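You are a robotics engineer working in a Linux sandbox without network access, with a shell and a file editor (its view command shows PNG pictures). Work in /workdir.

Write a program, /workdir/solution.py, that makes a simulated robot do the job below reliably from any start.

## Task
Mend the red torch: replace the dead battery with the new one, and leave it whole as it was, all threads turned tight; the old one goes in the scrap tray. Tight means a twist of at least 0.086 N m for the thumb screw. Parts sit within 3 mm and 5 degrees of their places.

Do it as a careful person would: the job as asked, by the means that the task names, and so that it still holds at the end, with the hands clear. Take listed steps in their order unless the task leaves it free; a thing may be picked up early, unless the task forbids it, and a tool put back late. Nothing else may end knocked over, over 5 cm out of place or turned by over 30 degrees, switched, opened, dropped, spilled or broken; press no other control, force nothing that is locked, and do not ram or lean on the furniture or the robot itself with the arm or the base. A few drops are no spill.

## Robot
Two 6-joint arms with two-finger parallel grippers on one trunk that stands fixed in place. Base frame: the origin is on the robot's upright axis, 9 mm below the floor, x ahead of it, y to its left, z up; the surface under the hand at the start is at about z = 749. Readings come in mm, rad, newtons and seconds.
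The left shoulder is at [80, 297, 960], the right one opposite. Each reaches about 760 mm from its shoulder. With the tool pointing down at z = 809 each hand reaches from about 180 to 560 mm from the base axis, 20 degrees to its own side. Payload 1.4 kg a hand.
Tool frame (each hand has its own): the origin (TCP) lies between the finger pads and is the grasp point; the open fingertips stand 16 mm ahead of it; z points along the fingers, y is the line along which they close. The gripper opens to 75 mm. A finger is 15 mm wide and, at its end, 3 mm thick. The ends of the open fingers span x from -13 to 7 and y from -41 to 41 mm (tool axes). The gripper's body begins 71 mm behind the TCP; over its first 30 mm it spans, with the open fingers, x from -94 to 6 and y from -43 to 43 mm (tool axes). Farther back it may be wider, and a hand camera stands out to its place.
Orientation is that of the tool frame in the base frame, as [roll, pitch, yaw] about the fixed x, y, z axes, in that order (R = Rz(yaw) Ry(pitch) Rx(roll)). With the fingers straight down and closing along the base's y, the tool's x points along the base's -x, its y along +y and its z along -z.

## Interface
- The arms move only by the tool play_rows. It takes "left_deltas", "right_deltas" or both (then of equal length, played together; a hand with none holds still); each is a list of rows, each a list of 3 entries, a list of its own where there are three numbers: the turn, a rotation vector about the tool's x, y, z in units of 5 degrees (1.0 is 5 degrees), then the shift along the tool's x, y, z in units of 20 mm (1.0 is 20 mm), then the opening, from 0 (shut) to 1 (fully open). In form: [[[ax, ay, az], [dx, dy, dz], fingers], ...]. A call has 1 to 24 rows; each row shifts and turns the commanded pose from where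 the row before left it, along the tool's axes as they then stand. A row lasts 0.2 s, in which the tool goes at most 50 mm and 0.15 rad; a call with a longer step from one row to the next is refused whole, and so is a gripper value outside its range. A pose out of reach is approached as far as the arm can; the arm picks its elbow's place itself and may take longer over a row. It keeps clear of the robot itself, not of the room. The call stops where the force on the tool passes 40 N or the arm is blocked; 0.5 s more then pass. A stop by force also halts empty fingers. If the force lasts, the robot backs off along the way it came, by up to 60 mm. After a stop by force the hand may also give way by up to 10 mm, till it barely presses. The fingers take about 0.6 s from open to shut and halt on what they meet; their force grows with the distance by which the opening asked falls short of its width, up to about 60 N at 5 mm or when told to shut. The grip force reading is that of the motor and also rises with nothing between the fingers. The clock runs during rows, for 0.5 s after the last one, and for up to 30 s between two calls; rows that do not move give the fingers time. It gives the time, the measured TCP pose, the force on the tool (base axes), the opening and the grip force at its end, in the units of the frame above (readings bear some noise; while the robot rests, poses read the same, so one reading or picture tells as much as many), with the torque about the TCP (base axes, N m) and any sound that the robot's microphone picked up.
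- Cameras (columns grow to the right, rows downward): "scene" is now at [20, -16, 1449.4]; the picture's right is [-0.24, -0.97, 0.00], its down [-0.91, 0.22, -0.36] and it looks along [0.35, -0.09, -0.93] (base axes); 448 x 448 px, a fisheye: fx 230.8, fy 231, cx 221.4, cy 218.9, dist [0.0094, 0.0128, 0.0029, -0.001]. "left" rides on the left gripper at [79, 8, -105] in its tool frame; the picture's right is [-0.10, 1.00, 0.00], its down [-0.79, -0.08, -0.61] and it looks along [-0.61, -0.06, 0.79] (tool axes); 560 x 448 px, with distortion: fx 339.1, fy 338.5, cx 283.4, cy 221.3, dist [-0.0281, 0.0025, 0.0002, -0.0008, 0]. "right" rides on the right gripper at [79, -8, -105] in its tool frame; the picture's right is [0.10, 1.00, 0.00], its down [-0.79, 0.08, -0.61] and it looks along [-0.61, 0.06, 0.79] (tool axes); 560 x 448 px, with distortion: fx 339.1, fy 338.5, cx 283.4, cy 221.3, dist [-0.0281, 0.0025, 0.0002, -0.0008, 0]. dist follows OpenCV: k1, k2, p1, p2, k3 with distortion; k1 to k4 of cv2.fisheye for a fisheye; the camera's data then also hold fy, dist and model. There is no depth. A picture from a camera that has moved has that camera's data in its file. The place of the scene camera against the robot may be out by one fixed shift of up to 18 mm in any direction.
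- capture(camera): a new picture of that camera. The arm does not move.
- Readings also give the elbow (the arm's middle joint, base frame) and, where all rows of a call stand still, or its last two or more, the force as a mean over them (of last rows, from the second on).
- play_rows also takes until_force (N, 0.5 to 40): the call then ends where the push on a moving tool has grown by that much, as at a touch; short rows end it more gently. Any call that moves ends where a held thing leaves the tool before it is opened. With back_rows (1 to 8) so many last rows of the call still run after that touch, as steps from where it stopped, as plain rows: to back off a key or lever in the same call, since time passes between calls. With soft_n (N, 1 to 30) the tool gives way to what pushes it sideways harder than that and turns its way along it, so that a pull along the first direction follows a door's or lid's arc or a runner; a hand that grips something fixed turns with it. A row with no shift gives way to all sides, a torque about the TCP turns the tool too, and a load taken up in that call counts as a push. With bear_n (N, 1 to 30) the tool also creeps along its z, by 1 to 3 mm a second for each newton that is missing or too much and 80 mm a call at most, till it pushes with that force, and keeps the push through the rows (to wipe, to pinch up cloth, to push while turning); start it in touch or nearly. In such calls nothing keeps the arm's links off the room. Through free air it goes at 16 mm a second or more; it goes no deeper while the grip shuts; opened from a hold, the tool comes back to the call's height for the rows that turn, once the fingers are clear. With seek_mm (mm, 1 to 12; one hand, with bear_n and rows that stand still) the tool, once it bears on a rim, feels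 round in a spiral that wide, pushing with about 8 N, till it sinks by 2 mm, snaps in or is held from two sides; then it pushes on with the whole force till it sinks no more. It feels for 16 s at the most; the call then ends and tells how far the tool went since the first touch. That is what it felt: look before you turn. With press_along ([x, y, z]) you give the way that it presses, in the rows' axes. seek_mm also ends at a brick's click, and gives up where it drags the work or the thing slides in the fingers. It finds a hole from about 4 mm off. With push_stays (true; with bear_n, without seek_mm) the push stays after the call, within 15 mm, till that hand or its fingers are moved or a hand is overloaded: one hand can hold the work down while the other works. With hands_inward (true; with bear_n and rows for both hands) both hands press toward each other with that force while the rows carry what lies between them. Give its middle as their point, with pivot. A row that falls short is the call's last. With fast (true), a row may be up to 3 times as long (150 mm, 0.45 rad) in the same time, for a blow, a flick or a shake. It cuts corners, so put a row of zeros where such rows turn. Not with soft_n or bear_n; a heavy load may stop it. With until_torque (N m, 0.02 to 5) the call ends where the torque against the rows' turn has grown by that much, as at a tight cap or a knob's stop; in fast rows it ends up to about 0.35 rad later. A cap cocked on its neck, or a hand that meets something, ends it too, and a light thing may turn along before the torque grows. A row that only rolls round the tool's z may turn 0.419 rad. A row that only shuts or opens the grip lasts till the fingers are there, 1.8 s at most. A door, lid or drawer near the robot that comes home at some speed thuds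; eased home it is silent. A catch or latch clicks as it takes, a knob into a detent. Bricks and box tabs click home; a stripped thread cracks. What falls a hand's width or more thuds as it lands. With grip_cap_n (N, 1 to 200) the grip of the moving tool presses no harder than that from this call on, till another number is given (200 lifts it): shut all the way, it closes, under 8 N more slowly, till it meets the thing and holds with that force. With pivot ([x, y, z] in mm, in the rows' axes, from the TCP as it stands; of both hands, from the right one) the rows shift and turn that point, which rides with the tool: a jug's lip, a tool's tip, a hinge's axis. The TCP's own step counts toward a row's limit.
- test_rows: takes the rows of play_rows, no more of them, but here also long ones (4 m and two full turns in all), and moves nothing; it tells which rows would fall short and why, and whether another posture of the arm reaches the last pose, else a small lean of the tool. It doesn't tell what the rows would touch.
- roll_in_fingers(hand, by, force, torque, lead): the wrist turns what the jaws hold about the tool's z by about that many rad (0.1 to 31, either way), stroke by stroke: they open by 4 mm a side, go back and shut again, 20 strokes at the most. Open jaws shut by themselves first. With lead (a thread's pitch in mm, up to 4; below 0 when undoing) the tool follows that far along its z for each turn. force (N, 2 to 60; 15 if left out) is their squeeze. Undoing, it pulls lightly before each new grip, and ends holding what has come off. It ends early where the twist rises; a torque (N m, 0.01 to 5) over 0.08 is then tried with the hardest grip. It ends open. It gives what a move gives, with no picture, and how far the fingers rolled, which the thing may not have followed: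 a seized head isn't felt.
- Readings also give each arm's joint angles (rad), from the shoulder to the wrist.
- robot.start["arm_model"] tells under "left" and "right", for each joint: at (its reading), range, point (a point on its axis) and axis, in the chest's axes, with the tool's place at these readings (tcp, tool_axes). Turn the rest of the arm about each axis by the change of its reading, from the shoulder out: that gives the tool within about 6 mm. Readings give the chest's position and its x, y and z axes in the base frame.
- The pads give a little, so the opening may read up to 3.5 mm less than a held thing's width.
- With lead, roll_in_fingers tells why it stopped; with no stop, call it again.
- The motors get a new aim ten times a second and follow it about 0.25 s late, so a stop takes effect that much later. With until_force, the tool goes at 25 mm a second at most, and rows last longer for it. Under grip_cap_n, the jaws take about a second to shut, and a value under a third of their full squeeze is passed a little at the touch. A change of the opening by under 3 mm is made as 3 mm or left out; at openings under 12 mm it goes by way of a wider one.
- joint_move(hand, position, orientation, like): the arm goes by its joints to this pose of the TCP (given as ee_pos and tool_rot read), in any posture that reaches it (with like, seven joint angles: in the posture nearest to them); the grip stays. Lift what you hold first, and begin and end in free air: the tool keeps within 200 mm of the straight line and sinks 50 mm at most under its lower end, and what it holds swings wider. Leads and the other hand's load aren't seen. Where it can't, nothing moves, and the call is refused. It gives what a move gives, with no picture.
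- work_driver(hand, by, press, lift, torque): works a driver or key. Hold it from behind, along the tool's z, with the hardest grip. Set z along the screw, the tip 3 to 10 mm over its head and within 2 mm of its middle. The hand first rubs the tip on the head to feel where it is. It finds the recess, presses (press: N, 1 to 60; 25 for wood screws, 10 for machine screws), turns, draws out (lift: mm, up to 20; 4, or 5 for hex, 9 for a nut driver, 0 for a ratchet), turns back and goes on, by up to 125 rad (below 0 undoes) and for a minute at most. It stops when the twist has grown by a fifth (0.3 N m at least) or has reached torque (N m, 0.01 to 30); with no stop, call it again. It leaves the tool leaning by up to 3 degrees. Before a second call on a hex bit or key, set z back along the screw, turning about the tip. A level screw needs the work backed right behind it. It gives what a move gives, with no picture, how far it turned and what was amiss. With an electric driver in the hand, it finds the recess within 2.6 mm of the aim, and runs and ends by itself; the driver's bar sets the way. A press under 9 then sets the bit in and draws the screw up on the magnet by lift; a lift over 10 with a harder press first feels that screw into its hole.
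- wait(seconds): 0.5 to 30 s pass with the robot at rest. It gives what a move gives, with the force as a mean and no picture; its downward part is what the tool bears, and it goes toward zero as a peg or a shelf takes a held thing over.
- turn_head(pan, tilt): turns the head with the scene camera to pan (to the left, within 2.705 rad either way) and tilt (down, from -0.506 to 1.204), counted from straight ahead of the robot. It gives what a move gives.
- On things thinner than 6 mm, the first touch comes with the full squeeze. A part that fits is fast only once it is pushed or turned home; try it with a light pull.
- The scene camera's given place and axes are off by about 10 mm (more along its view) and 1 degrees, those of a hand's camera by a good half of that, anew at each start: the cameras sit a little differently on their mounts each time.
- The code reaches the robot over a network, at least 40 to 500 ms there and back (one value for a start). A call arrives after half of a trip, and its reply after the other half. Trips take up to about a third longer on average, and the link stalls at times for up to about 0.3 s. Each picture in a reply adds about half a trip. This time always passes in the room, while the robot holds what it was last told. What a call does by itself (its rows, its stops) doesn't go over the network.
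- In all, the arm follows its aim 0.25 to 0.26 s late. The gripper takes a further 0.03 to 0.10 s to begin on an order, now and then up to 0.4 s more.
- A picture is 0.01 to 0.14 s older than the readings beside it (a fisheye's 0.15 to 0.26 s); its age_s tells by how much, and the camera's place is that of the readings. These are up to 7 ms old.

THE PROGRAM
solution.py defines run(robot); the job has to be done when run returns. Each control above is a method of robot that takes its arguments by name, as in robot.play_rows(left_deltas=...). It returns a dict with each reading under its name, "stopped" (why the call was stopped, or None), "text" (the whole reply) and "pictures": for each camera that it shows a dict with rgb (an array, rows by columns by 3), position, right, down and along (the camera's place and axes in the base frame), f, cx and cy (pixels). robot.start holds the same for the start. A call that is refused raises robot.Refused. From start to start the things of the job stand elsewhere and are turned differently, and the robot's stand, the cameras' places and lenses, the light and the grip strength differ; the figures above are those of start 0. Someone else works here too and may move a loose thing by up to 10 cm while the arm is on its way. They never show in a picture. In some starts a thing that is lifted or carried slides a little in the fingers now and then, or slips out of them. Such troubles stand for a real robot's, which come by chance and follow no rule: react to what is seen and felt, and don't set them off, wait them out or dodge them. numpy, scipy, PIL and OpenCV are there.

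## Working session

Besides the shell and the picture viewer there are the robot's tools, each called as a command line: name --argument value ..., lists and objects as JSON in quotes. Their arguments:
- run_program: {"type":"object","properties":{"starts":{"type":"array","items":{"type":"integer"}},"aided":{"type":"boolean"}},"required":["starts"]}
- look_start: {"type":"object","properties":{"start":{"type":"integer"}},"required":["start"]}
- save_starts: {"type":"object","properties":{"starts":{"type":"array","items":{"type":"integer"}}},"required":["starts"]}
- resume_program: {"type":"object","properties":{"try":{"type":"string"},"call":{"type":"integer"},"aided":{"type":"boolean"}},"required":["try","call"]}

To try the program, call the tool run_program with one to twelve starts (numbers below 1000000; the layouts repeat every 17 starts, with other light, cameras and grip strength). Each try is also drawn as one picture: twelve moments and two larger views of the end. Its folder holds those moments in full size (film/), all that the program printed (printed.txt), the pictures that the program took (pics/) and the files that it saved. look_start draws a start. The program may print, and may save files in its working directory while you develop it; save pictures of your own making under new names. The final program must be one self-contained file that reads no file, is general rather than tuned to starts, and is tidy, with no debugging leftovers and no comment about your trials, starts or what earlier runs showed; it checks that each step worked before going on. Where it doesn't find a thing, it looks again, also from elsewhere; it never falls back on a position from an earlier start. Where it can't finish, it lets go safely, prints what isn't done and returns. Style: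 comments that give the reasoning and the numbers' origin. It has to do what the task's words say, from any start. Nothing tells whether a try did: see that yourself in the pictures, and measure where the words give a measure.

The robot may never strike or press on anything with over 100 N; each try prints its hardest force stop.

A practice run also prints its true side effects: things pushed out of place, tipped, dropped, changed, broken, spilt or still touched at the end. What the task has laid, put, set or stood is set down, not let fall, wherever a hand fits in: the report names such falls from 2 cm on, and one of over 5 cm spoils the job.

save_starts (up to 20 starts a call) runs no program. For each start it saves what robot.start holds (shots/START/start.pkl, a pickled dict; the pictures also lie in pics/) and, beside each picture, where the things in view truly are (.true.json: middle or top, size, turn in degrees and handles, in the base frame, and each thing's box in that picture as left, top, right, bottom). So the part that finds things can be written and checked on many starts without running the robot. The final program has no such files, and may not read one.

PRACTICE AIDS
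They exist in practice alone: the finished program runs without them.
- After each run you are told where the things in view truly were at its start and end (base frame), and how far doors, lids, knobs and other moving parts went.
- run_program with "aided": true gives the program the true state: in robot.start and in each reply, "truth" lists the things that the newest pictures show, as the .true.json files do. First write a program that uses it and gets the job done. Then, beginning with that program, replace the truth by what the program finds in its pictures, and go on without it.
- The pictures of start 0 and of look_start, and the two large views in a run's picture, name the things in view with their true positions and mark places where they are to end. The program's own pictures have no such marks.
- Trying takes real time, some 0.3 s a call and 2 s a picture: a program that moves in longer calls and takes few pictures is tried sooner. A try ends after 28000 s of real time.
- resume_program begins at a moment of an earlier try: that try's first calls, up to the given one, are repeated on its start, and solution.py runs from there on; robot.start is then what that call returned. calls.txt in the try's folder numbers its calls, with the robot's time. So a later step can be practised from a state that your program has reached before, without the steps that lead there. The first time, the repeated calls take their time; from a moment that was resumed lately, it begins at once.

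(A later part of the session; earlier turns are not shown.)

```bash
cd /workdir && cat src/30_pictures.py src/40_belief.py
```

```text
# ---------------------------------------------------------------------------------------------
# Pictures and their edges
# ---------------------------------------------------------------------------------------------

class Picture:
    """One picture with its lens, and for each pixel how well it fits each model colour."""

    def __init__(self, data):
        self.focal = np.array([data["f"], data.get("fy", data["f"])])
        self.centre = np.array([data["cx"], data["cy"]])
        self.dist = np.asarray(data["dist"], float)
        self.fisheye = data["model"] == "fisheye"
        self.stated = shift(*data["position"])
        self.stated[:3, :3] = Rotation.from_matrix(
            np.c_[data["right"], data["down"], data["along"]]).as_matrix()
        rgb = np.asarray(data["rgb"], np.float32)
        self.size = np.array(rgb.shape[1::-1])
        if not self.fisheye:
            # The neutral grey gripper always fills the middle of the bottom rows.
            grey = np.median(rgb[-10:, 200:360].reshape(-1, 3), axis=0) + 4
            rgb = rgb * np.clip(grey.mean() / grey, 0.75, 1.35)
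        self.rgb = cv2.GaussianBlur(rgb.astype(np.float32), (0, 0), 0.6)
        self.fits = self.colour_fits(self.rgb)

    @staticmethod
    def colour_fits(rgb):
        """Chroma is judged apart from brightness, since the arms shade the work. Typical
        (redness, yellowness): red case (0.55, 0), wood (0.14, 0.14), battery (0.07, 0.35)."""
        r, g, b = np.moveaxis(rgb, -1, 0)
        total = r + g + b + 30
        redness, yellowness = (r - g) / total, (g - b) / total
        neutral = ramp(redness, 0.3, 0.12) * ramp(yellowness, 0.15, 0.07)
        fits = np.ones((UNSURE + 1,) + r.shape, np.float32)
        fits[RED] = ramp(redness - np.maximum(yellowness, 0), 0.1, 0.28)
        fits[DARK] = neutral * ramp(total, 480, 300)
        fits[PALE] = ramp(redness, 0.25, 0.1) * ramp(yellowness, 0.25, 0.12) * ramp(total, 170, 320)
        fits[METAL] = ramp(redness, 0.4, 0.15) * ramp(yellowness, 0.14, 0.07)
        fits[YELLOW] = ramp(yellowness - 0.5 * np.abs(redness), 0.11, 0.19)
        fits[WOOD] = (ramp(yellowness, 0.04, 0.09) * ramp(redness, 0.03, 0.08)
                      * (1 - fits[RED]) * (1 - fits[YELLOW]))
        return fits

    def project(self, X):
        xy = X[..., :2] / np.maximum(X[..., 2:], 1e-3)
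        r2 = (xy ** 2).sum(-1, keepdims=True) + 1e-12
        k = self.dist
        if self.fisheye:
            a = np.arctan(np.sqrt(r2))
            xy = xy * a * np.polyval([*k[::-1], 1], a * a) / np.sqrt(r2)
        else:
            r2 = np.minimum(r2, 3)  # the polynomial only holds inside the picture
            tangential = np.array([k[3], k[2]])
            xy = (xy * (np.polyval([k[4], k[1], k[0], 1], r2) + 2 * (np.clip(xy, -2, 2) @ tangential)[..., None])
                  + r2 * tangential)
        return xy * self.focal + self.centre

    def rays(self, pixels):
        xy = ((np.asarray(pixels, float) - self.centre) / self.focal).reshape(-1, 1, 2)
        undistort = cv2.fisheye.undistortPoints if self.fisheye else cv2.undistortPoints
        xy = undistort(xy, np.eye(3), self.dist)[:, 0] if len(xy) else np.zeros((0, 2))
        return unit(np.c_[xy, np.ones(len(xy))])

    def shows(self, pixels, margin=4):
        return ((pixels > margin) & (pixels < self.size - 1 - margin)).all(-1)

    def sample(self, pixels):
        return cv2.remap(self.rgb, pixels.astype(np.float32), None, cv2.INTER_LINEAR,
                         borderMode=cv2.BORDER_REPLICATE)


def edge_fit(inner, outer, rgb_in, rgb_out, fit_in, fit_out, inner_outside):
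    """How well two colours on either side of an edge agree with the model's, from 0 to 1."""
    light_in, light_out = rgb_in.max(-1) + 8, rgb_out.max(-1) + 8
    contrast = ramp(norm(rgb_in - rgb_out) / (light_in + light_out), 0.02, 0.22)
    darker = np.isin(inner, (DARK, SHADE)).astype(int) - np.isin(outer, (DARK, SHADE))
    polarity = np.where(darker == 0, 1, ramp(darker * np.log(light_out / light_in), -0.1, 0.15))
    # Against an unknown background a strong colour must at least end at the edge.
    ends = np.where((outer == ANY) & np.isin(inner, (RED, YELLOW, WOOD)), 1 - 0.9 * inner_outside, 1)
    return contrast * polarity * ends * (0.05 + 0.95 * fit_in) * (0.15 + 0.85 * fit_out)


class Edges:
    """Points along the edges of one shape that a picture should show, and the picture's edges
    near each of them. 'scene' holds all that may hide them, the shape itself included."""

    SIDE = 2.5  # px from an edge to where its blur has died out

    def __init__(self, picture, shape, T, scene, spacing=4.0):
        self.picture = picture
        i, j, face_a, face_b, solid = shape.edges.T
        facing = shape.planes[:, :3] @ inv(T)[:3, 3] + shape.planes[:, 3] > 0
        sharp = (shape.planes[face_a, :3] * shape.planes[face_b, :3]).sum(1) < 0.75
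        weight = np.where(facing[face_a] != facing[face_b], shape.outline[solid],
                          shape.creases[solid] * (facing[face_a] & sharp))
        corners = apply(T, shape.points)
        weight = weight * (corners[i, 2] > 15) * (corners[j, 2] > 15)
        length = np.minimum(norm(picture.project(corners[i]) - picture.project(corners[j])), 900)
        ends = np.cumsum(length * (weight > 0))
        along = np.arange(spacing / 2, ends[-1], spacing)
        e = np.searchsorted(ends, along)
        share = ((ends[e] - along) / length[e])[:, None]
        points = shape.points[i[e]] * share + shape.points[j[e]] * (1 - share)
        X = apply(T, points)
        pixels = picture.project(X)
        tangent = unit(picture.project(X + 0.1 * unit(corners[j[e]] - corners[i[e]])) - pixels)
        across = np.c_[-tangent[:, 1], tangent[:, 0]]
        outward = (shape.planes[face_a[e], :3] + shape.planes[face_b[e], :3]) @ T[:3, :3].T
        across *= np.where(((picture.project(X + 0.1 * outward) - pixels) * across).sum(1) < 0, -1, 1)[:, None]
        keep = np.flatnonzero(picture.shows(pixels))

        # Four rays across each edge tell whether it is hidden and what lies on its two sides.
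        steps = np.array([-self.SIDE, -0.3, 0.3, self.SIDE])[:, None, None]
        rays = picture.rays((pixels[keep] + steps * across[keep]).reshape(-1, 2))
        distance, colour, normal = (a.reshape(4, len(keep), *a.shape[1:]) for a in cast(scene, rays))
        own = norm(X[keep])
        same_face = (normal[1] * normal[2]).sum(1) > 0.75
        slack = 1 + 0.002 * own / (np.abs((normal[1:3] * unit(X[keep])).sum(-1)) + 0.01)
        good = ((distance[1:3] > own - slack).all(0) & (colour[1] == shape.colour[solid[e[keep]]])
                & (colour[0] == colour[1]) & (colour[2] == colour[3]) & (colour[2] != UNSURE)
                & ~((colour[1] == colour[2]) & same_face & (distance[2] < own + 6)))
        keep = keep[good]
        self.inner, self.outer = colour[1, good], colour[2, good]
        self.points, self.pixels, self.across = points[keep], pixels[keep], across[keep]
        # Between two faces of one colour an edge shows only by its shading.
        self.weight = weight[e[keep]] * np.where(self.inner == self.outer, 0.4, 1)
        self.source = i[e[keep]], j[e[keep]], share[keep]  #DEV

    def __len__(self):
        return len(self.points)

    def match(self, poses):
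        """The mean agreement of the picture with these edges at each of many poses."""
        picture, out = self.picture, []
        for part in np.array_split(poses, 1 + len(poses) * len(self) // 200000):
            pixels = picture.project(self.points @ part[:, :3, :3].transpose(0, 2, 1) + part[:, None, :3, 3])
            (u0, v0), (u1, v1) = (
                np.moveaxis(np.clip(np.rint(pixels + s * self.across), 0, picture.size - 1).astype(int), -1, 0)
                for s in (-self.SIDE, self.SIDE))
            fit = edge_fit(self.inner, self.outer, picture.rgb[v0, u0], picture.rgb[v1, u1],
                           picture.fits[self.inner, v0, u0], picture.fits[self.outer, v1, u1],
                           picture.fits[self.inner, v1, u1])
            out.append(fit @ self.weight / (self.weight.sum() + 1e-9))
        return np.concatenate(out)

    def search(self, reach):
        """Keeps the best four picture edges within 'reach' px of each point."""
        self.offsets = self.scores = np.zeros((len(self), 4))
        if not len(self):
            return self
        steps = np.arange(-reach - 3, reach + 3.1, 0.5)
        line = self.pixels[:, None] + steps[:, None] * self.across[:, None]
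        tangent = (self.across[:, ::-1] * [1, -1])[:, None]
        rgb = sum(self.picture.sample(line + t * tangent) for t in (-1.2, 0, 1.2)) / 3
        slope = np.zeros(rgb.shape[:2])
        slope[:, 2:-2] = norm(rgb[:, 4:] - rgb[:, :-4])
        fits, rows = Picture.colour_fits(rgb), np.arange(len(self))
        inner, outer = fits[self.inner, rows], fits[self.outer, rows]
        before, here, after = slope[:, 4:-6], slope[:, 5:-5], slope[:, 6:-4]
        score = edge_fit(self.inner[:, None], self.outer[:, None], rgb[:, :-10], rgb[:, 10:],
                         inner[:, :-10], outer[:, 10:], inner[:, 10:])
        # A real edge has most of its step within 2 px; a shadow's or a highlight's is softer.
        score *= ramp(here / (norm(rgb[:, 10:] - rgb[:, :-10]) + 1e-6), 0.38, 0.5)
        score *= (here > before) & (here >= after)
        peak = steps[5:-5] + 0.25 * np.clip((after - before) / (2 * here - before - after + 1e-9), -1, 1)
        best = np.argsort(-score * (1 - 0.5 * np.abs(steps[5:-5]) / reach), axis=1)[:, :4]
        self.offsets, self.scores = peak[rows[:, None], best], score[rows[:, None], best]
        return self

    def residuals(self, T, width):
        """For the shape at T: each point's distance in px from its likeliest picture edge, how
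        far that edge is trusted, and how the distance changes with T @ from_vector(v)."""
        X = apply(T, self.points)
        pixels = self.picture.project(X)
        misses = ((pixels - self.pixels) * self.across).sum(1)[:, None] - self.offsets
        trust = self.scores / (1 + (misses / width) ** 2) ** 2
        rows, best = np.arange(len(self)), trust.argmax(1)
        gradient = np.stack([((self.picture.project(X + 0.01 * axis) - pixels) * self.across).sum(1) * 100
                             for axis in T[:3, :3].T], axis=1)
        return misses[rows, best], trust[rows, best], np.c_[gradient, np.cross(self.points, gradient) * DEG]

    def agreement(self, T):
        """The share of the points that have a fitting picture edge within 1.2 px."""
        miss, trust, _ = self.residuals(T, 2.0)
        return float(self.weight @ ((np.abs(miss) < 1.2) & (trust > 0.12)) / (self.weight.sum() + 1e-9))


class Match:
    """The poses of some shapes that suit a picture best. They are searched in whitened
    coordinates z: 'root' @ z tells how far each shape lies from its expected pose."""

    MODEL_ERROR = np.eye(6) * 0.15 ** 2  # no number of edge points tells a pose better (mm, degrees)

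    def __init__(self, picture, shapes, expected, root, others, z=None):
        self.picture, self.shapes, self.expected, self.others = picture, shapes, expected, others
        self.roots = np.split(root, len(shapes))
        self.z, self.share = np.zeros(len(root)) if z is None else z, 0.0
        self.found = self.edges(4.0)
        self.count = sum(map(len, self.found))
        if self.count < 8:
            return
        if z is None:
            self.z = self.coarse_search(self.edges(max(2.0, self.count / 50)))
        for reach, widths in ((7, (5, 3, 2, 1.5)), (4, (1.5, 1, 1))):
            self.found = [e.search(reach) for e in self.edges(4.0 if self.count > 150 else 2.5)]
            for width in widths:
                self.refine(width)
        self.share = float(np.average([e.agreement(T) for e, T in zip(self.found, self.poses)],
                                      weights=[e.weight.sum() + 1e-9 for e in self.found]))

    @property
    def poses(self):
        return [T @ from_vector(L @ self.z) for T, L in zip(self.expected, self.roots)]

    def edges(self, spacing):
        own = list(zip(self.shapes, self.poses))
        return [Edges(self.picture, shape, T, own + self.others, spacing) for shape, T in own]

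    def coarse_search(self, found):
        """Tries poses drawn from the prior, then ever closer round the best of them."""
        parts = [(e, T, L) for e, T, L in zip(found, self.expected, self.roots) if len(e)]
        blur = max((np.percentile(norm(e.search(1).residuals(T, 1)[2] @ L), 80) for e, T, L in parts), default=0)
        if blur < 2:
            return self.z
        random, best, step = np.random.default_rng(0), self.z[None], 1.2
        total = sum(e.weight.sum() for e in found)
        draws = int(np.clip(30 * blur ** 2, 400, 4000))
        while step * blur > 0.8:
            tries = np.vstack([best, best[np.arange(draws) % len(best)] + step * random.normal(size=(draws, len(self.z)))])
            score = -0.003 * norm(tries) ** 2
            for e, T, L in parts:
                moves = np.tile(np.eye(4), (len(tries), 1, 1))
                moves[:, :3, 3] = tries @ L[:3].T
                moves[:, :3, :3] = Rotation.from_rotvec(tries @ L[3:].T * DEG).as_matrix()
                score = score + e.match(T @ moves) * e.weight.sum() / total
            best, step, draws = tries[np.argsort(-score)[:12]], step * 0.55, 500
        return best[0]

    def refine(self, width):
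        """One Gauss-Newton step."""
        self.information, pull = np.eye(len(self.z)), self.z.copy()
        for e, T, L in zip(self.found, self.poses, self.roots):
            miss, trust, slope = e.residuals(T, width)
            weighted = slope.T * trust * e.weight
            soften = np.linalg.inv(np.eye(6) + weighted @ slope @ self.MODEL_ERROR)
            self.information += L.T @ soften @ weighted @ slope @ L
            pull += L.T @ soften @ weighted @ miss
        self.z = self.z - np.linalg.solve(self.information, pull)

    def filling(self):
        """The share of the first shape's visible face that has its colour."""
        shape, T, picture = self.shapes[0], self.poses[0], self.picture
        corners = np.clip(picture.project(apply(T, shape.points)), 0, picture.size - 1)
        pixels = np.stack(np.meshgrid(*np.linspace(corners.min(0), corners.max(0), 24).T), -1).reshape(-1, 2).astype(int)
        rays = picture.rays(pixels)
        distance, colour, _ = cast([(shape, T)], rays)
        seen = distance < cast(self.others, rays)[0]
        return float(picture.fits[colour, pixels[:, 1], pixels[:, 0]][seen].sum() / (seen.sum() + 1))


def edge_field(rgb):
    """How strong an edge runs through each pixel, as the two parts of its doubled direction."""
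    light = np.log(np.float32(rgb) + 10)
    gx, gy = (cv2.Sobel(light, -1, *order) / 8 for order in ((1, 0), (0, 1)))
    xx, yy, xy = (gx * gx).sum(-1), (gy * gy).sum(-1), (gx * gy).sum(-1)
    return [cv2.GaussianBlur(part / (xx + yy + 0.07 ** 2), (0, 0), 0.8) for part in (xx - yy, 2 * xy)]


def likely_places(picture, view, shape, region, others, count):
    """Searches a plane for a shape that lies on it. The picture is warped to a top view and
    compared with the shape's top view at every turn. 'view' is the plane's frame in the camera's."""
    (x0, x1), (y0, y1) = region
    radius = norm(shape.points[:, :2]).max()
    step = np.clip(radius / 16, 2, 4)
    u = step * np.arange(-int(radius / step) - 5, int(radius / step) + 6)
    grid = np.stack(np.meshgrid(u, u, [-1e4]), -1).reshape(-1, 3)
    distance, colour, _ = (a.reshape(len(u), len(u), -1)[..., 0] for a in shape.cast(1e4 * UP, unit(grid)))
    inside = np.isfinite(distance)
    around = cv2.dilate(np.uint8(inside), np.ones((9, 9))) - inside
    main = np.bincount(colour[inside]).argmax()

    height = 1e4 - np.median(distance[inside & (cv2.dilate(around, np.ones((3, 3))) > 0)])
    ground = np.stack(np.meshgrid(np.arange(x0, x1, step), np.arange(y0, y1, step), [height]), -1)[:, :, 0]
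    X = apply(view, ground)
    pixels = picture.project(X)
    seen = picture.shows(pixels) & (X[..., 2] > 20)
    seen[seen] = cast(others, unit(X[seen]))[0] > norm(X[seen]) + 40
    top = picture.sample(pixels)
    fits = np.where(seen, Picture.colour_fits(top), np.float32(0.3))
    field = [part * cv2.erode(np.uint8(seen), np.ones((3, 3))) for part in edge_field(top)]

    def turned(mask, yaw):
        return cv2.warpAffine(np.float32(mask), cv2.getRotationMatrix2D((len(u) // 2,) * 2, -yaw, 1), mask.shape)

    def compared(image, kernel):
        return cv2.filter2D(image, -1, kernel, borderType=cv2.BORDER_CONSTANT)

    yaws = np.linspace(0, 360, 4 * int(radius / step / 1.5 + 1), endpoint=False)
    scores = np.zeros((len(yaws),) + seen.shape, np.float32)
    for score, yaw in zip(scores, yaws):
        for c in np.unique(colour[inside]):
            score += compared(fits[c], turned((colour == c) / inside.sum() - (c == main) * around / around.sum() / 2, yaw))
        outline = edge_field(100 * turned(inside, yaw)[..., None].repeat(3, -1) + 50)
        score += sum(map(compared, field, outline)) / np.hypot(*outline).sum()
    places = []
    for _ in range(count):
        k, row, column = np.unravel_index(scores.argmax(), scores.shape)
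        places.append(shift(*ground[row, column, :2]) @ turn("z", yaws[k]))
        similar = np.abs(wrap(yaws - yaws[k])) < 35
        scores[similar] -= 9 * (norm(ground - ground[row, column]) < radius / 2)
    return places
# ---------------------------------------------------------------------------------------------
# What the robot believes: one Kalman filter over its own errors and the poses of the things
# ---------------------------------------------------------------------------------------------

def adjoint(T):
    """Carries a small motion (mm, degrees) from the frame T to the frame that T is given in."""
    A = np.zeros((6, 6))
    A[:3, :3] = A[3:, 3:] = T[:3, :3]
    A[:3, 3:] = np.cross(T[:3, 3], T[:3, :3].T).T * DEG
    return A


def spread(mm, degrees):
    return np.r_[np.broadcast_to(mm, 3), np.broadcast_to(degrees, 3)].astype(float)


class Belief:
    """A tree of frames with one joint covariance. A hand's frame hangs on its arm, whose true
    joint angles are the read ones plus an offset and a sag under the hand's weight. Every
    picture therefore also calibrates the arm that took it."""

    PLAY = spread(0.6, 0.18)  # what that arm model leaves over: backlash and reading noise

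    def __init__(self):
        self.value, self.parent, self.index, self.shape = {}, {}, {}, {}
        self.cov = np.zeros((0, 0))
        self.read, self.opening = {}, {}
        for hand in SIDE:
            self.put(hand + " base", np.eye(4), spread(6, 0.3))
            self.put(hand + " offsets", np.zeros(6), [0.7, 0.7, 1.2, 2, 2, 2.5])
            self.put(hand + " sag", np.array([0, 0, 0.1, 0.6, 0.6, 0]), [0, 0.1, 0.15, 0.4, 0.4, 0])
            self.put(hand, np.eye(4), self.PLAY)
            self.put(hand + " camera", camera_mount(hand), spread([3.5, 3.5, 6], 0.35), hand)

    def put(self, name, value, sigma, parent=None):
        """Forgets all about a frame and starts it anew."""
        if name not in self.index:
            self.index[name] = slice(len(self.cov), len(self.cov) + 6)
            self.cov = np.pad(self.cov, (0, 6))
        self.value[name], self.parent[name] = value, parent
        self.cov[self.index[name]] = self.cov[:, self.index[name]] = 0
        self.loosen(name, sigma)

    def loosen(self, name, sigma):
        i = self.index[name]
        self.cov[i, i] += np.diag(np.square(sigma) + 1e-6)

    def attach(self, name, parent, sigma):
        self.put(name, self.pose(name, parent), sigma, parent)

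    def take_reading(self, hand, T, opening):
        step = to_vector(inv(self.read.get(hand, T)) @ T)
        way = norm(step[:3]) + 3 * norm(step[3:])
        if way > 0.05:
            # The play found at one place holds less the farther the hand goes from there.
            kept, i = 0.85 * np.exp(-way / 120), self.index[hand]
            self.value[hand] = from_vector(kept * to_vector(self.value[hand]))
            self.cov[i] *= kept
            self.cov[:, i] *= kept
            self.loosen(hand, self.PLAY * np.sqrt(1 - kept ** 2))
        self.read[hand], self.opening[hand] = T, opening

    def arm(self, hand, read):
        """Where the tool is when its pose reads so, before play, and the Jacobian of that."""
        q = inverse(hand, read)
        nominal, points, axes = forward(hand, q)
        # The hand's weight, some 13 N, acts about 35 mm below the wrist.
        moment = (np.cross(apply(read, WRIST + [0, 0, 35]) - points, -0.013 * UP) * axes).sum(1)
        T, points, axes = forward(hand, q + self.value[hand + " offsets"] + self.value[hand + " sag"] * moment)
        base, J = self.locate(hand + " base")
        twists = adjoint(base) @ np.c_[np.cross(points, axes) * DEG, axes].T
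        J[:, self.index[hand + " offsets"]] = twists
        J[:, self.index[hand + " sag"]] = twists * moment
        return base @ T @ inv(nominal) @ read, J

    def locate(self, name):
        """A frame's pose in the base frame, and how it moves there with the filter's state."""
        if name is None:
            return np.eye(4), np.zeros((6, len(self.cov)))
        T, J = self.arm(name, self.read[name]) if name in SIDE else self.locate(self.parent[name])
        T = T @ self.value[name]
        J[:, self.index[name]] = adjoint(T)
        return T, J

    def pose(self, name, frame=None):
        return inv(self.locate(frame)[0]) @ self.locate(name)[0]

    def relative(self, name, frame):
        """The pose in another frame, and its Jacobian in the thing's own axes."""
        (T, J), (F, JF) = self.locate(name), self.locate(frame)
        return inv(F) @ T, adjoint(inv(T)) @ (J - JF)

    def sigma(self, name, frame):
        J = self.relative(name, frame)[1]
        return np.sqrt(np.diag(J @ self.cov @ J.T))

    def reading_for(self, hand, T):
        """The pose to command so that the tool truly gets to T."""
        read = T
        for _ in range(3):
            read = read @ inv(self.arm(hand, read)[0] @ self.value[hand]) @ T
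        return read

    def rides_on(self, name, carriers):
        return name is not None and (name in carriers or self.rides_on(self.parent[name], carriers))

    def scene(self, view, without=()):
        """The hands and the things, but for those named, each with its pose seen from 'view'."""
        shapes = {**self.shape, **{hand: gripper(hand, round(self.opening[hand]), False) for hand in SIDE}}
        return [(shape, inv(view) @ self.pose(name)) for name, shape in shapes.items() if name not in without]

    def fit(self, picture, names, enough=0.45, shapes=None, near=None):
        """Fits the named things to a picture, from the poses 'near' if given. Returns the share
        of their edges that it shows, and learns from it only if that is enough."""
        shapes = shapes or [self.shape[name] for name in names]
        poses, jacobians = zip(*(self.relative(name, picture.camera) for name in names))
        # Only the things' poses before the camera are searched. The rest of the state follows
        # by its correlation with them.
        J = np.vstack(jacobians)
        root = np.linalg.cholesky(J @ self.cov @ J.T + 1e-6 * np.eye(len(J)))

        def whitened(goals):
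            rest = [to_vector(inv(self.pose(name, picture.camera)) @ T) for name, T in zip(names, goals)]
            return np.linalg.solve(root.T @ root + 0.01 * np.eye(len(J)), root.T @ np.concatenate(rest))

        match = Match(picture, shapes, poses, root, self.scene(self.pose(picture.camera), names), near and whitened(near))
        share = match.share * (ramp(match.filling(), 0.3, 0.6) if len(names) == 1 and match.share else 1)
        dev_fit(self, picture, names, match, root @ match.z, share, enough)  #DEV
        if share >= enough:
            gain = np.linalg.solve(root, J @ self.cov).T
            self.cov = self.cov - gain @ (np.eye(len(J)) - np.linalg.inv(match.information)) @ gain.T
            self.cov = (self.cov + self.cov.T) / 2
            self.correct(gain @ match.z)
            # A large correction is not quite linear: a second step lands on the fitted poses.
            self.correct(gain @ whitened(match.poses))
        return share

    def correct(self, step):
        for name, i in self.index.items():
            old = self.value[name]
            self.value[name] = old + step[i] if old.ndim == 1 else old @ from_vector(step[i])


def detect(picture, view, shape, region, others, doubt, count=5):
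    """Matches of a shape on a plane, the best first. 'doubt' is the spread of a first guess."""
    matches = [Match(picture, [shape], [view @ T], np.diag(doubt), others)
               for T in likely_places(picture, view, shape, region, others, count)]
    for match in matches:
        # A few edges fit anywhere, so a shape that is mostly hidden counts for less.
        whole = len(Edges(picture, shape, match.poses[0], [(shape, match.poses[0])]))
        shown = picture.shows(picture.project(apply(match.poses[0], shape.skin))).mean()
        match.share *= ramp(match.filling(), 0.45, 0.8) * ramp(shown * match.count / (whole + 1), 0.1, 0.6)
    return sorted(matches, key=lambda match: -match.share)
```

```bash
cd /workdir && cat src/00*.py src/50_arms.py dev/build.py dev/hooks.py dev/x0.py dev/lib.py
```

```text
# ---------------------------------------------------------------------------------------------
# Moving the arms
# ---------------------------------------------------------------------------------------------

class Trouble(Exception):
    """A step did not work out."""


def between(A, B, share):
    """A pose on the straight way from A to B."""
    T = A @ from_vector(np.r_[0, 0, 0, to_vector(inv(A) @ B)[3:] * share])
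    T[:3, 3] += (B[:3, 3] - A[:3, 3]) * share
    return T


def raised(T, height):
    return shift(0, 0, height) @ T


class Arm:
    """One arm. Poses handed to it are true ones; it commands what has to be read there."""

    def __init__(self, rig, hand):
        self.rig, self.hand, self.belief = rig, hand, rig.belief
        self.command = self.read  # rows count from the last commanded pose
        self.jaws = FULL_OPENING

    @property
    def read(self):
        return self.belief.read[self.hand]

    @property
    def pose(self):
        return self.belief.pose(self.hand)

    @property
    def opening(self):
        return self.belief.opening[self.hand]

    @property
    def force(self):
        return np.array(self.rig.readings[self.hand + "_wrist_force"])

    def room(self, *poses):
        return min(joint_room(self.hand, self.belief.reading_for(self.hand, T)) for T in poses)

    def play(self, steps, **options):
        """Plays rows through a list of (commanded pose, opening), and returns the last reply."""
        mm, degrees = (140, 25) if options.get("fast") else (48, 8.5)  # just under a row's limits
        starts = [self.command] + [T for T, _ in steps]
        steps = [(P, jaws) for start, (T, jaws) in zip(starts, steps) for P in self.line(T, mm, degrees, start)]
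        if min(joint_room(self.hand, T) for T, _ in steps) < min(joint_room(self.hand, self.command) - 0.5, 0):
            raise Trouble(f"the way is beyond the {self.hand} arm's joints")
        for first in range(0, len(steps), 24):
            rows, last = [], self.command
            for T, jaws in steps[first:first + 24]:
                v = to_vector(inv(last) @ T).round(5)
                rows.append([(v[3:] / 5).tolist(), (v[:3] / 20).tolist(), float(jaws) / FULL_OPENING])
                last = T
            self.asked = last  #DEV
            reply = self.rig.call("play_rows", **{self.hand + "_deltas": rows}, **options)
            self.command, self.jaws = last, jaws
            if "out of reach" in reply["text"]:
                self.command = self.read
                raise Trouble(f"the {self.hand} arm fell short")
            if reply["stopped"] or "bear_n" in options or "soft_n" in options:
                self.command = self.read  # such calls leave the command where the tool has got to
            if reply["stopped"]:
                break
        return reply

    def line(self, goal, mm=30.0, degrees=7.0, start=None):
        """Commanded poses along the straight way to the commanded pose 'goal'."""
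        start = self.command if start is None else start
        v = to_vector(inv(start) @ goal)
        n = int(max(norm(v[:3]) / mm, norm(v[3:]) / degrees)) + 1
        return [between(start, goal, (k + 1) / n) for k in range(n)]

    def move(self, T, mm=30.0, jaws=None, **options):
        jaws = self.jaws if jaws is None else jaws
        return self.play([(P, jaws) for P in self.line(self.belief.reading_for(self.hand, T), mm)], **options)

    def swing(self, T, jaws=None):
        """To T with all joints turning evenly, which stays within their ranges."""
        a, b = inverse(self.hand, self.command), inverse(self.hand, self.belief.reading_for(self.hand, T))
        way = [forward(self.hand, a + (b - a) * s)[0] for s in np.linspace(0, 1, 21)]
        steps = np.array([to_vector(inv(A) @ B) for A, B in zip(way, way[1:])])
        n = int(20 * max(norm(steps[:, :3]).max() / 35, norm(steps[:, 3:]).max() / 7.5)) + 1
        jaws = self.jaws if jaws is None else jaws
        return self.play([(forward(self.hand, a + (b - a) * (k + 1) / n)[0], jaws) for k in range(n)])

    def settle(self, T, within=0.5, tries=5):
        """The soft joints stop short of their command, so it is shifted by what is missing."""
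        for _ in range(tries):
            miss = to_vector(inv(self.pose) @ T)
            if norm(miss[:3]) < within and norm(miss[3:]) < 0.7:
                break
            self.play([(P, self.jaws) for P in self.line(self.command @ from_vector(miss))])

    def grip(self, jaws, force=None):
        options = {} if force is None else {"grip_cap_n": force}
        return self.play([(self.command, jaws)] * 2, **options)

    def look(self):
        return self.rig.picture(self.hand)


class Rig:
    """The robot with its latest readings and its belief."""

    def __init__(self, robot):
        self.robot, self.readings, self.belief = robot, {}, Belief()
        self.note(robot.start)
        self.left, self.right = Arm(self, "left"), Arm(self, "right")

    def note(self, reply):
        self.readings.update(reply)
        for hand in SIDE:
            T = shift(*self.readings[hand + "_ee_pos"])
            T[:3, :3] = Rotation.from_euler("xyz", self.readings[hand + "_tool_rot"]).as_matrix()
            self.belief.take_reading(hand, T, self.readings[hand + "_opening"])

    def call(self, control, **arguments):
        reply = getattr(self.robot, control)(**arguments)
        self.note(reply)
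        dev_call(self, control, arguments, reply)  #DEV
        return reply

    def picture(self, camera):
        picture = Picture(self.call("capture", camera=camera)["pictures"][camera])
        picture.camera = camera + " camera"
        return picture
"""build.py final | build.py script.py [run call]"""
import sys,glob,pickle,base64,re
parts=[open(f).read().rstrip('\n')+'\n' for f in sorted(glob.glob('/workdir/src/*.py'))]
s='\n\n'.join(parts)
if sys.argv[1]=='final':
    s=''.join(l for l in s.splitlines(True) if not l.rstrip().endswith('#DEV'))
else:
    s+='\n'+open('/workdir/dev/hooks.py').read()
    r=None
    if len(sys.argv)>2:
        d=glob.glob(f'/workdir/runs/{sys.argv[2]}*')[0];n=int(sys.argv[3]);r=(n,base64.b64encode(pickle.load(open(d+'/snaps.pkl','rb'))[n]).decode())
    s+=f'RESUME={r!r}\n'+open(sys.argv[1]).read()
open('/workdir/solution.py','w').write(s)
compile(s,'solution.py','exec')
# development hooks
import pickle, os, base64, zlib, traceback, time
np.set_printoptions(precision=2, suppress=True, linewidth=200)
class DEV:
    log=[]; n=0; verbose=True; truth={}; fits=[]; snaps={}; raw=None; draw=True; out='.'; t0=time.time()
def dev_truth(reply):
    for t in reply.get('truth') or []:
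        if 'centre' in t: DEV.truth[t['name']]=t
def dev_state(b):
    return pickle.dumps(dict(value=b.value,parent=b.parent,index=b.index,cov=b.cov.astype('f8'),read=b.read,opening=b.opening,
        shape={n:[k for k,v in globals().items() if v is s][0] for n,s in b.shape.items()}))
def dev_restore(b,blob):
    d=pickle.loads(blob);d['shape']={n:globals()[k] for n,k in d['shape'].items()};b.__dict__.update(d)
def dev_call(rig,control,k,o):
    DEV.n+=1;dev_truth(o);o=dict(o);o['n']=DEV.n
    if control=='capture':
        DEV.raw=o['pictures'][k['camera']]['rgb'];DEV.rawn=DEV.n;o['belief']=zlib.compress(dev_state(rig.belief));DEV.im=None
    DEV.log.append((control,k,o))
    if control=='capture' or not DEV.verbose: return
    hs=[h for h in SIDE if h+'_deltas' in k or k.get('hand')==h] or ['left']
    for h in hs:
        a=getattr(rig,h);b=rig.belief;F='table' if 'table' in b.value else None;T=b.pose(h,F);R=b.pose(F)[:3,:3];r=rig.readings
        e=Rotation.from_matrix((T@turn('y',180))[:3,:3]).as_euler('ZYX',degrees=True)*[1,-1,1]
        f=lambda v,d=1:' '.join(f'{x:.{d}f}' for x in v)
        extra={a:b for a,b in o.items() if not a.startswith(('left','right','chest','head','clock','text','pictures','truth','stopped in','stops so')) and b is not None and a!='n'}
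        opt=' '.join(f'{a}={b}' for a,b in k.items() if not a.endswith('deltas') and a!='hand')
        print(f"{DEV.n} t{r['clock']:.0f}/{time.time()-DEV.t0:.0f} {h[0].upper()}{len(k.get(h+'_deltas',[])) or control} {opt} p[{f(T[:3,3])}] r[{f(e)}] lag[{f(R.T@(a.read[:3,3]-getattr(a,'asked',a.command)[:3,3]))}] F[{f(R.T@a.force,0)}] M[{f(R.T@r[h+'_moment'],2)}] o{r[h+'_opening']} g{r[h+'_grip_force']}",extra or '')
def dev_fit(b,pic,names,m,d,share,enough):
    found,poses,z=m.found,m.poses,m.z
    if m.count<8:
        if DEV.verbose: print("   fit: not in view",names)
        return
    if DEV.verbose: print(f"   fit {pic.camera[0]} {share:.2f}{'' if share>=enough else ' NO'} z{norm(z):.1f}",'; '.join(f"{n} {e.agreement(T):.2f}/{len(e)} {np.round(x,1)}" for n,e,T,x in zip(names,found,poses,d.reshape(-1,6))))
    if not DEV.draw: return
    s=2
    if not hasattr(pic,'im'): pic.im=cv2.resize(np.clip(255*(np.maximum(pic.rgb[...,::-1],0)/255.)**.8,0,255).astype(np.uint8),None,fx=s,fy=s,interpolation=cv2.INTER_CUBIC);pic.n=DEV.n
    for E,T in zip(found,poses):
        if not len(E): continue
        r,t,_=E.residuals(T,2.);u=(pic.project(apply(T,E.points))+.5)*s-.5
        for a,m,c in zip(u,r,t):
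            cv2.circle(pic.im,tuple(np.rint(a*16).astype(int)),16,(255,0,255) if share<enough else (0,255,0) if abs(m)<.6 and c>.12 else (0,255,255) if abs(m)<1.2 and c>.12 else (255,128,0),-1,cv2.LINE_AA,4)
    cv2.imwrite(f'{DEV.out}/fit_{pic.n:04d}.jpg',pic.im if pic.fisheye else pic.im[::-1,::-1])
def dev_save():
    pickle.dump(DEV.log,open('log.pkl','wb'));pickle.dump(DEV.snaps,open('snaps.pkl','wb'))
def dev_snap(rig,tag='',extra=None):
    if DEV.n in DEV.snaps: return
    DEV.snaps[DEV.n]=zlib.compress(pickle.dumps((dev_state(rig.belief),{h:{k:v for k,v in getattr(rig,h).__dict__.items() if k not in('rig','belief')} for h in SIDE},rig.readings|{'pictures':{}},extra)))
    print('== SNAP',DEV.n,tag)
def dev_resume(rig):
    if not RESUME: return None
    st,arms,readings,extra=pickle.loads(zlib.decompress(base64.b64decode(RESUME[1])));DEV.n=RESUME[0]
    dev_restore(rig.belief,st)
    for h in SIDE: getattr(rig,h).__dict__.update(arms[h])
    return extra
def dev_show(rig,*names):
    b=rig.belief
    for n in names: print('   ',n,'in',b.parent[n],to_vector(b.value[n]) if b.value[n].ndim==2 else b.value[n],'+-',np.sqrt(np.diag(b.cov))[b.index[n]])
def dev_true(rig):
    for t in rig.readings.get('truth',[]):
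        if 'centre' in t and not t['name'].startswith(('brown','leaf','scrap')):
            T=inv(DEV.torch)@shift(*t['centre']);print('    true',t['name'],T[:3,3].round(1),t.get('size'),'yaw',round(wrap(t.get('yaw',0)-yaw_of(DEV.torch))),'tilt',t.get('tilt'),np.array(t.get('foot_top_z',[0,0]))-DEV.torch[2,3])
def viewpose(arm,target,yaw,pitch,dist,up=0.25,roll=0):
    T=pointing(yaw,pitch,roll);C=T@camera_mount(arm.hand)
    return shift(*(target-apply(C,unit(np.array([0,-up,1]))*dist)))@T
def setup(rig):
    b=rig.belief;t=DEV.truth['case cover']
    T=shift(*t['centre'][:2],t['foot_top_z'][0])@turn('z',t['yaw'])@shift(0,-14.5,-40)
    b.put('table',T,spread(3,[.05,.05,1]))
    def add(n,s,T,sig,par): b.put(n,T,sig,par);b.shape[n]=s
    add('cradle',CRADLE,shift(0,0,40),spread(0.01,0.01),'table')
    add('body',BODY,shift(0,0,40),spread([.7,.7,.1],[.2,.1,.4]),'table')
    add('cover',COVER,np.eye(4),spread(.1,.1),'body')
    add('clip',CLIP,shift(-36,62,-8),spread(.3,.3),'body')
    add('screw0',SCREW,shift(-102,0,-4.9),spread(.2,.1),'body');add('screw1',SCREW,shift(40,0,-4.9),spread(.2,.1),'body')
    add('block',BLOCK,shift(-209,95,0),spread([5,5,.1],[0,0,3]),'table')
    DEV.torch=T
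    for h in SIDE:
        pic=Picture(rig.robot.start['pictures'][h]);pic.camera=h+' camera'
        b.fit(pic,[h],shapes=[gripper(h,b.opening[h],True)])
def run(robot):
    rig=Rig(robot);dev_truth(robot.start);DEV.log.append(('start',{},dict(robot.start)))
    try:
        if RESUME: DEV.torch=dev_resume(rig)
        else: setup(rig)
        main(rig,rig.belief,rig.left,rig.right)
    finally: dev_snap(rig,'end',DEV.torch);dev_save()
def snap(rig,t=''): dev_snap(rig,t,DEV.torch)
def tr(rig,*names):
    for t in rig.readings.get('truth',[]):
        if 'centre' in t and any(n in t['name'] for n in names):
            T=inv(DEV.torch)@shift(*t['centre']);print('    true',t['name'],T[:3,3].round(1),t.get('size'),'yaw',round(wrap(t.get('yaw',0)-yaw_of(DEV.torch))),'tilt',t.get('tilt'),np.array(t.get('foot_top_z',[0,0]))-DEV.torch[2,3])
def see(rig,b,L,s):
    b.loosen('body',spread([2,1,.1],[.5,.1,.5]));b.loosen(s,spread([.1,.1,1.5],[.2,.2,0]))
    v=DEV.verbose;DEV.verbose=False;pic=L.look();sh=b.fit(pic,['cover','body','cradle','clip',s]);DEV.verbose=v
    print('   seen',round(sh,2),to_vector(b.value['body']),to_vector(b.value[s]));tr(rig,'screw')
def yawrange(arm,G,m=6):
    A=np.arange(-200,280,4.);ok=np.array([arm.room(G(a))>m for a in A]);best=(0,0);i=0
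    for k,g in itertools.groupby(ok):
        n=len(list(g))
        if k and n>best[1]-best[0]: best=(i,i+n)
        i+=n
    return A[best[0]],A[best[1]-1]
def survey(rig,b,L,target,views,names,dist=190):
    for yaw,pitch,roll in views:
        V=b.pose('table')@viewpose(L,np.array(target,float),yaw,pitch,dist,roll=roll)
        z=(inv(b.pose('table'))@V)[2,3]
        if z<115: V=raised(V,115-z)
        if L.room(V)<3: print('skip',yaw,pitch,roll);continue
        v=DEV.verbose;DEV.verbose=False
        L.swing(V);pic=L.look();print('view',DEV.n,[round(b.fit(pic,n),2) for n in names]);DEV.verbose=v
VIEWS=[(0,-20,0),(40,0,0),(90,-15,0),(90,20,0),(135,5,0),(0,20,0),(-45,0,0),(-80,15,0),(-80,-15,0)]
"""development: the program's own code, and the pictures of a run with the belief at that time"""
import sys;sys.path.insert(0,'/workdir/dev')
from ba import *
import zlib
for f in sorted(glob.glob('/workdir/src/*.py')): exec(compile(open(f).read(),f,'exec'))
exec(open('/workdir/dev/hooks.py').read());DEV.draw=False;DEV.out='/tmp'
def rundir(run): return glob.glob(f'/workdir/runs/{run}*')[0]
def views(run,ns=None):
    out=[]
    for n,k,o in pickle.load(open(rundir(run)+'/log.pkl','rb')):
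        if n=='capture' and (ns is None or o['n'] in ns):
            v=V();v.h=k['camera'];d=dict(o['pictures'][v.h])
            if isinstance(d['rgb'],bytes): d['rgb']=cv2.imdecode(np.frombuffer(d['rgb'],'u1'),1)
            v.pic=Picture(d);v.pic.camera=v.h+' camera';v.raw=d['rgb'];v.i=o['n'];v.run=run;v.truth=o.get('truth')
            v.b=Belief();dev_restore(v.b,zlib.decompress(o['belief']));out.append(v)
    return outcat: 'src/00*.py': No such file or directory
```

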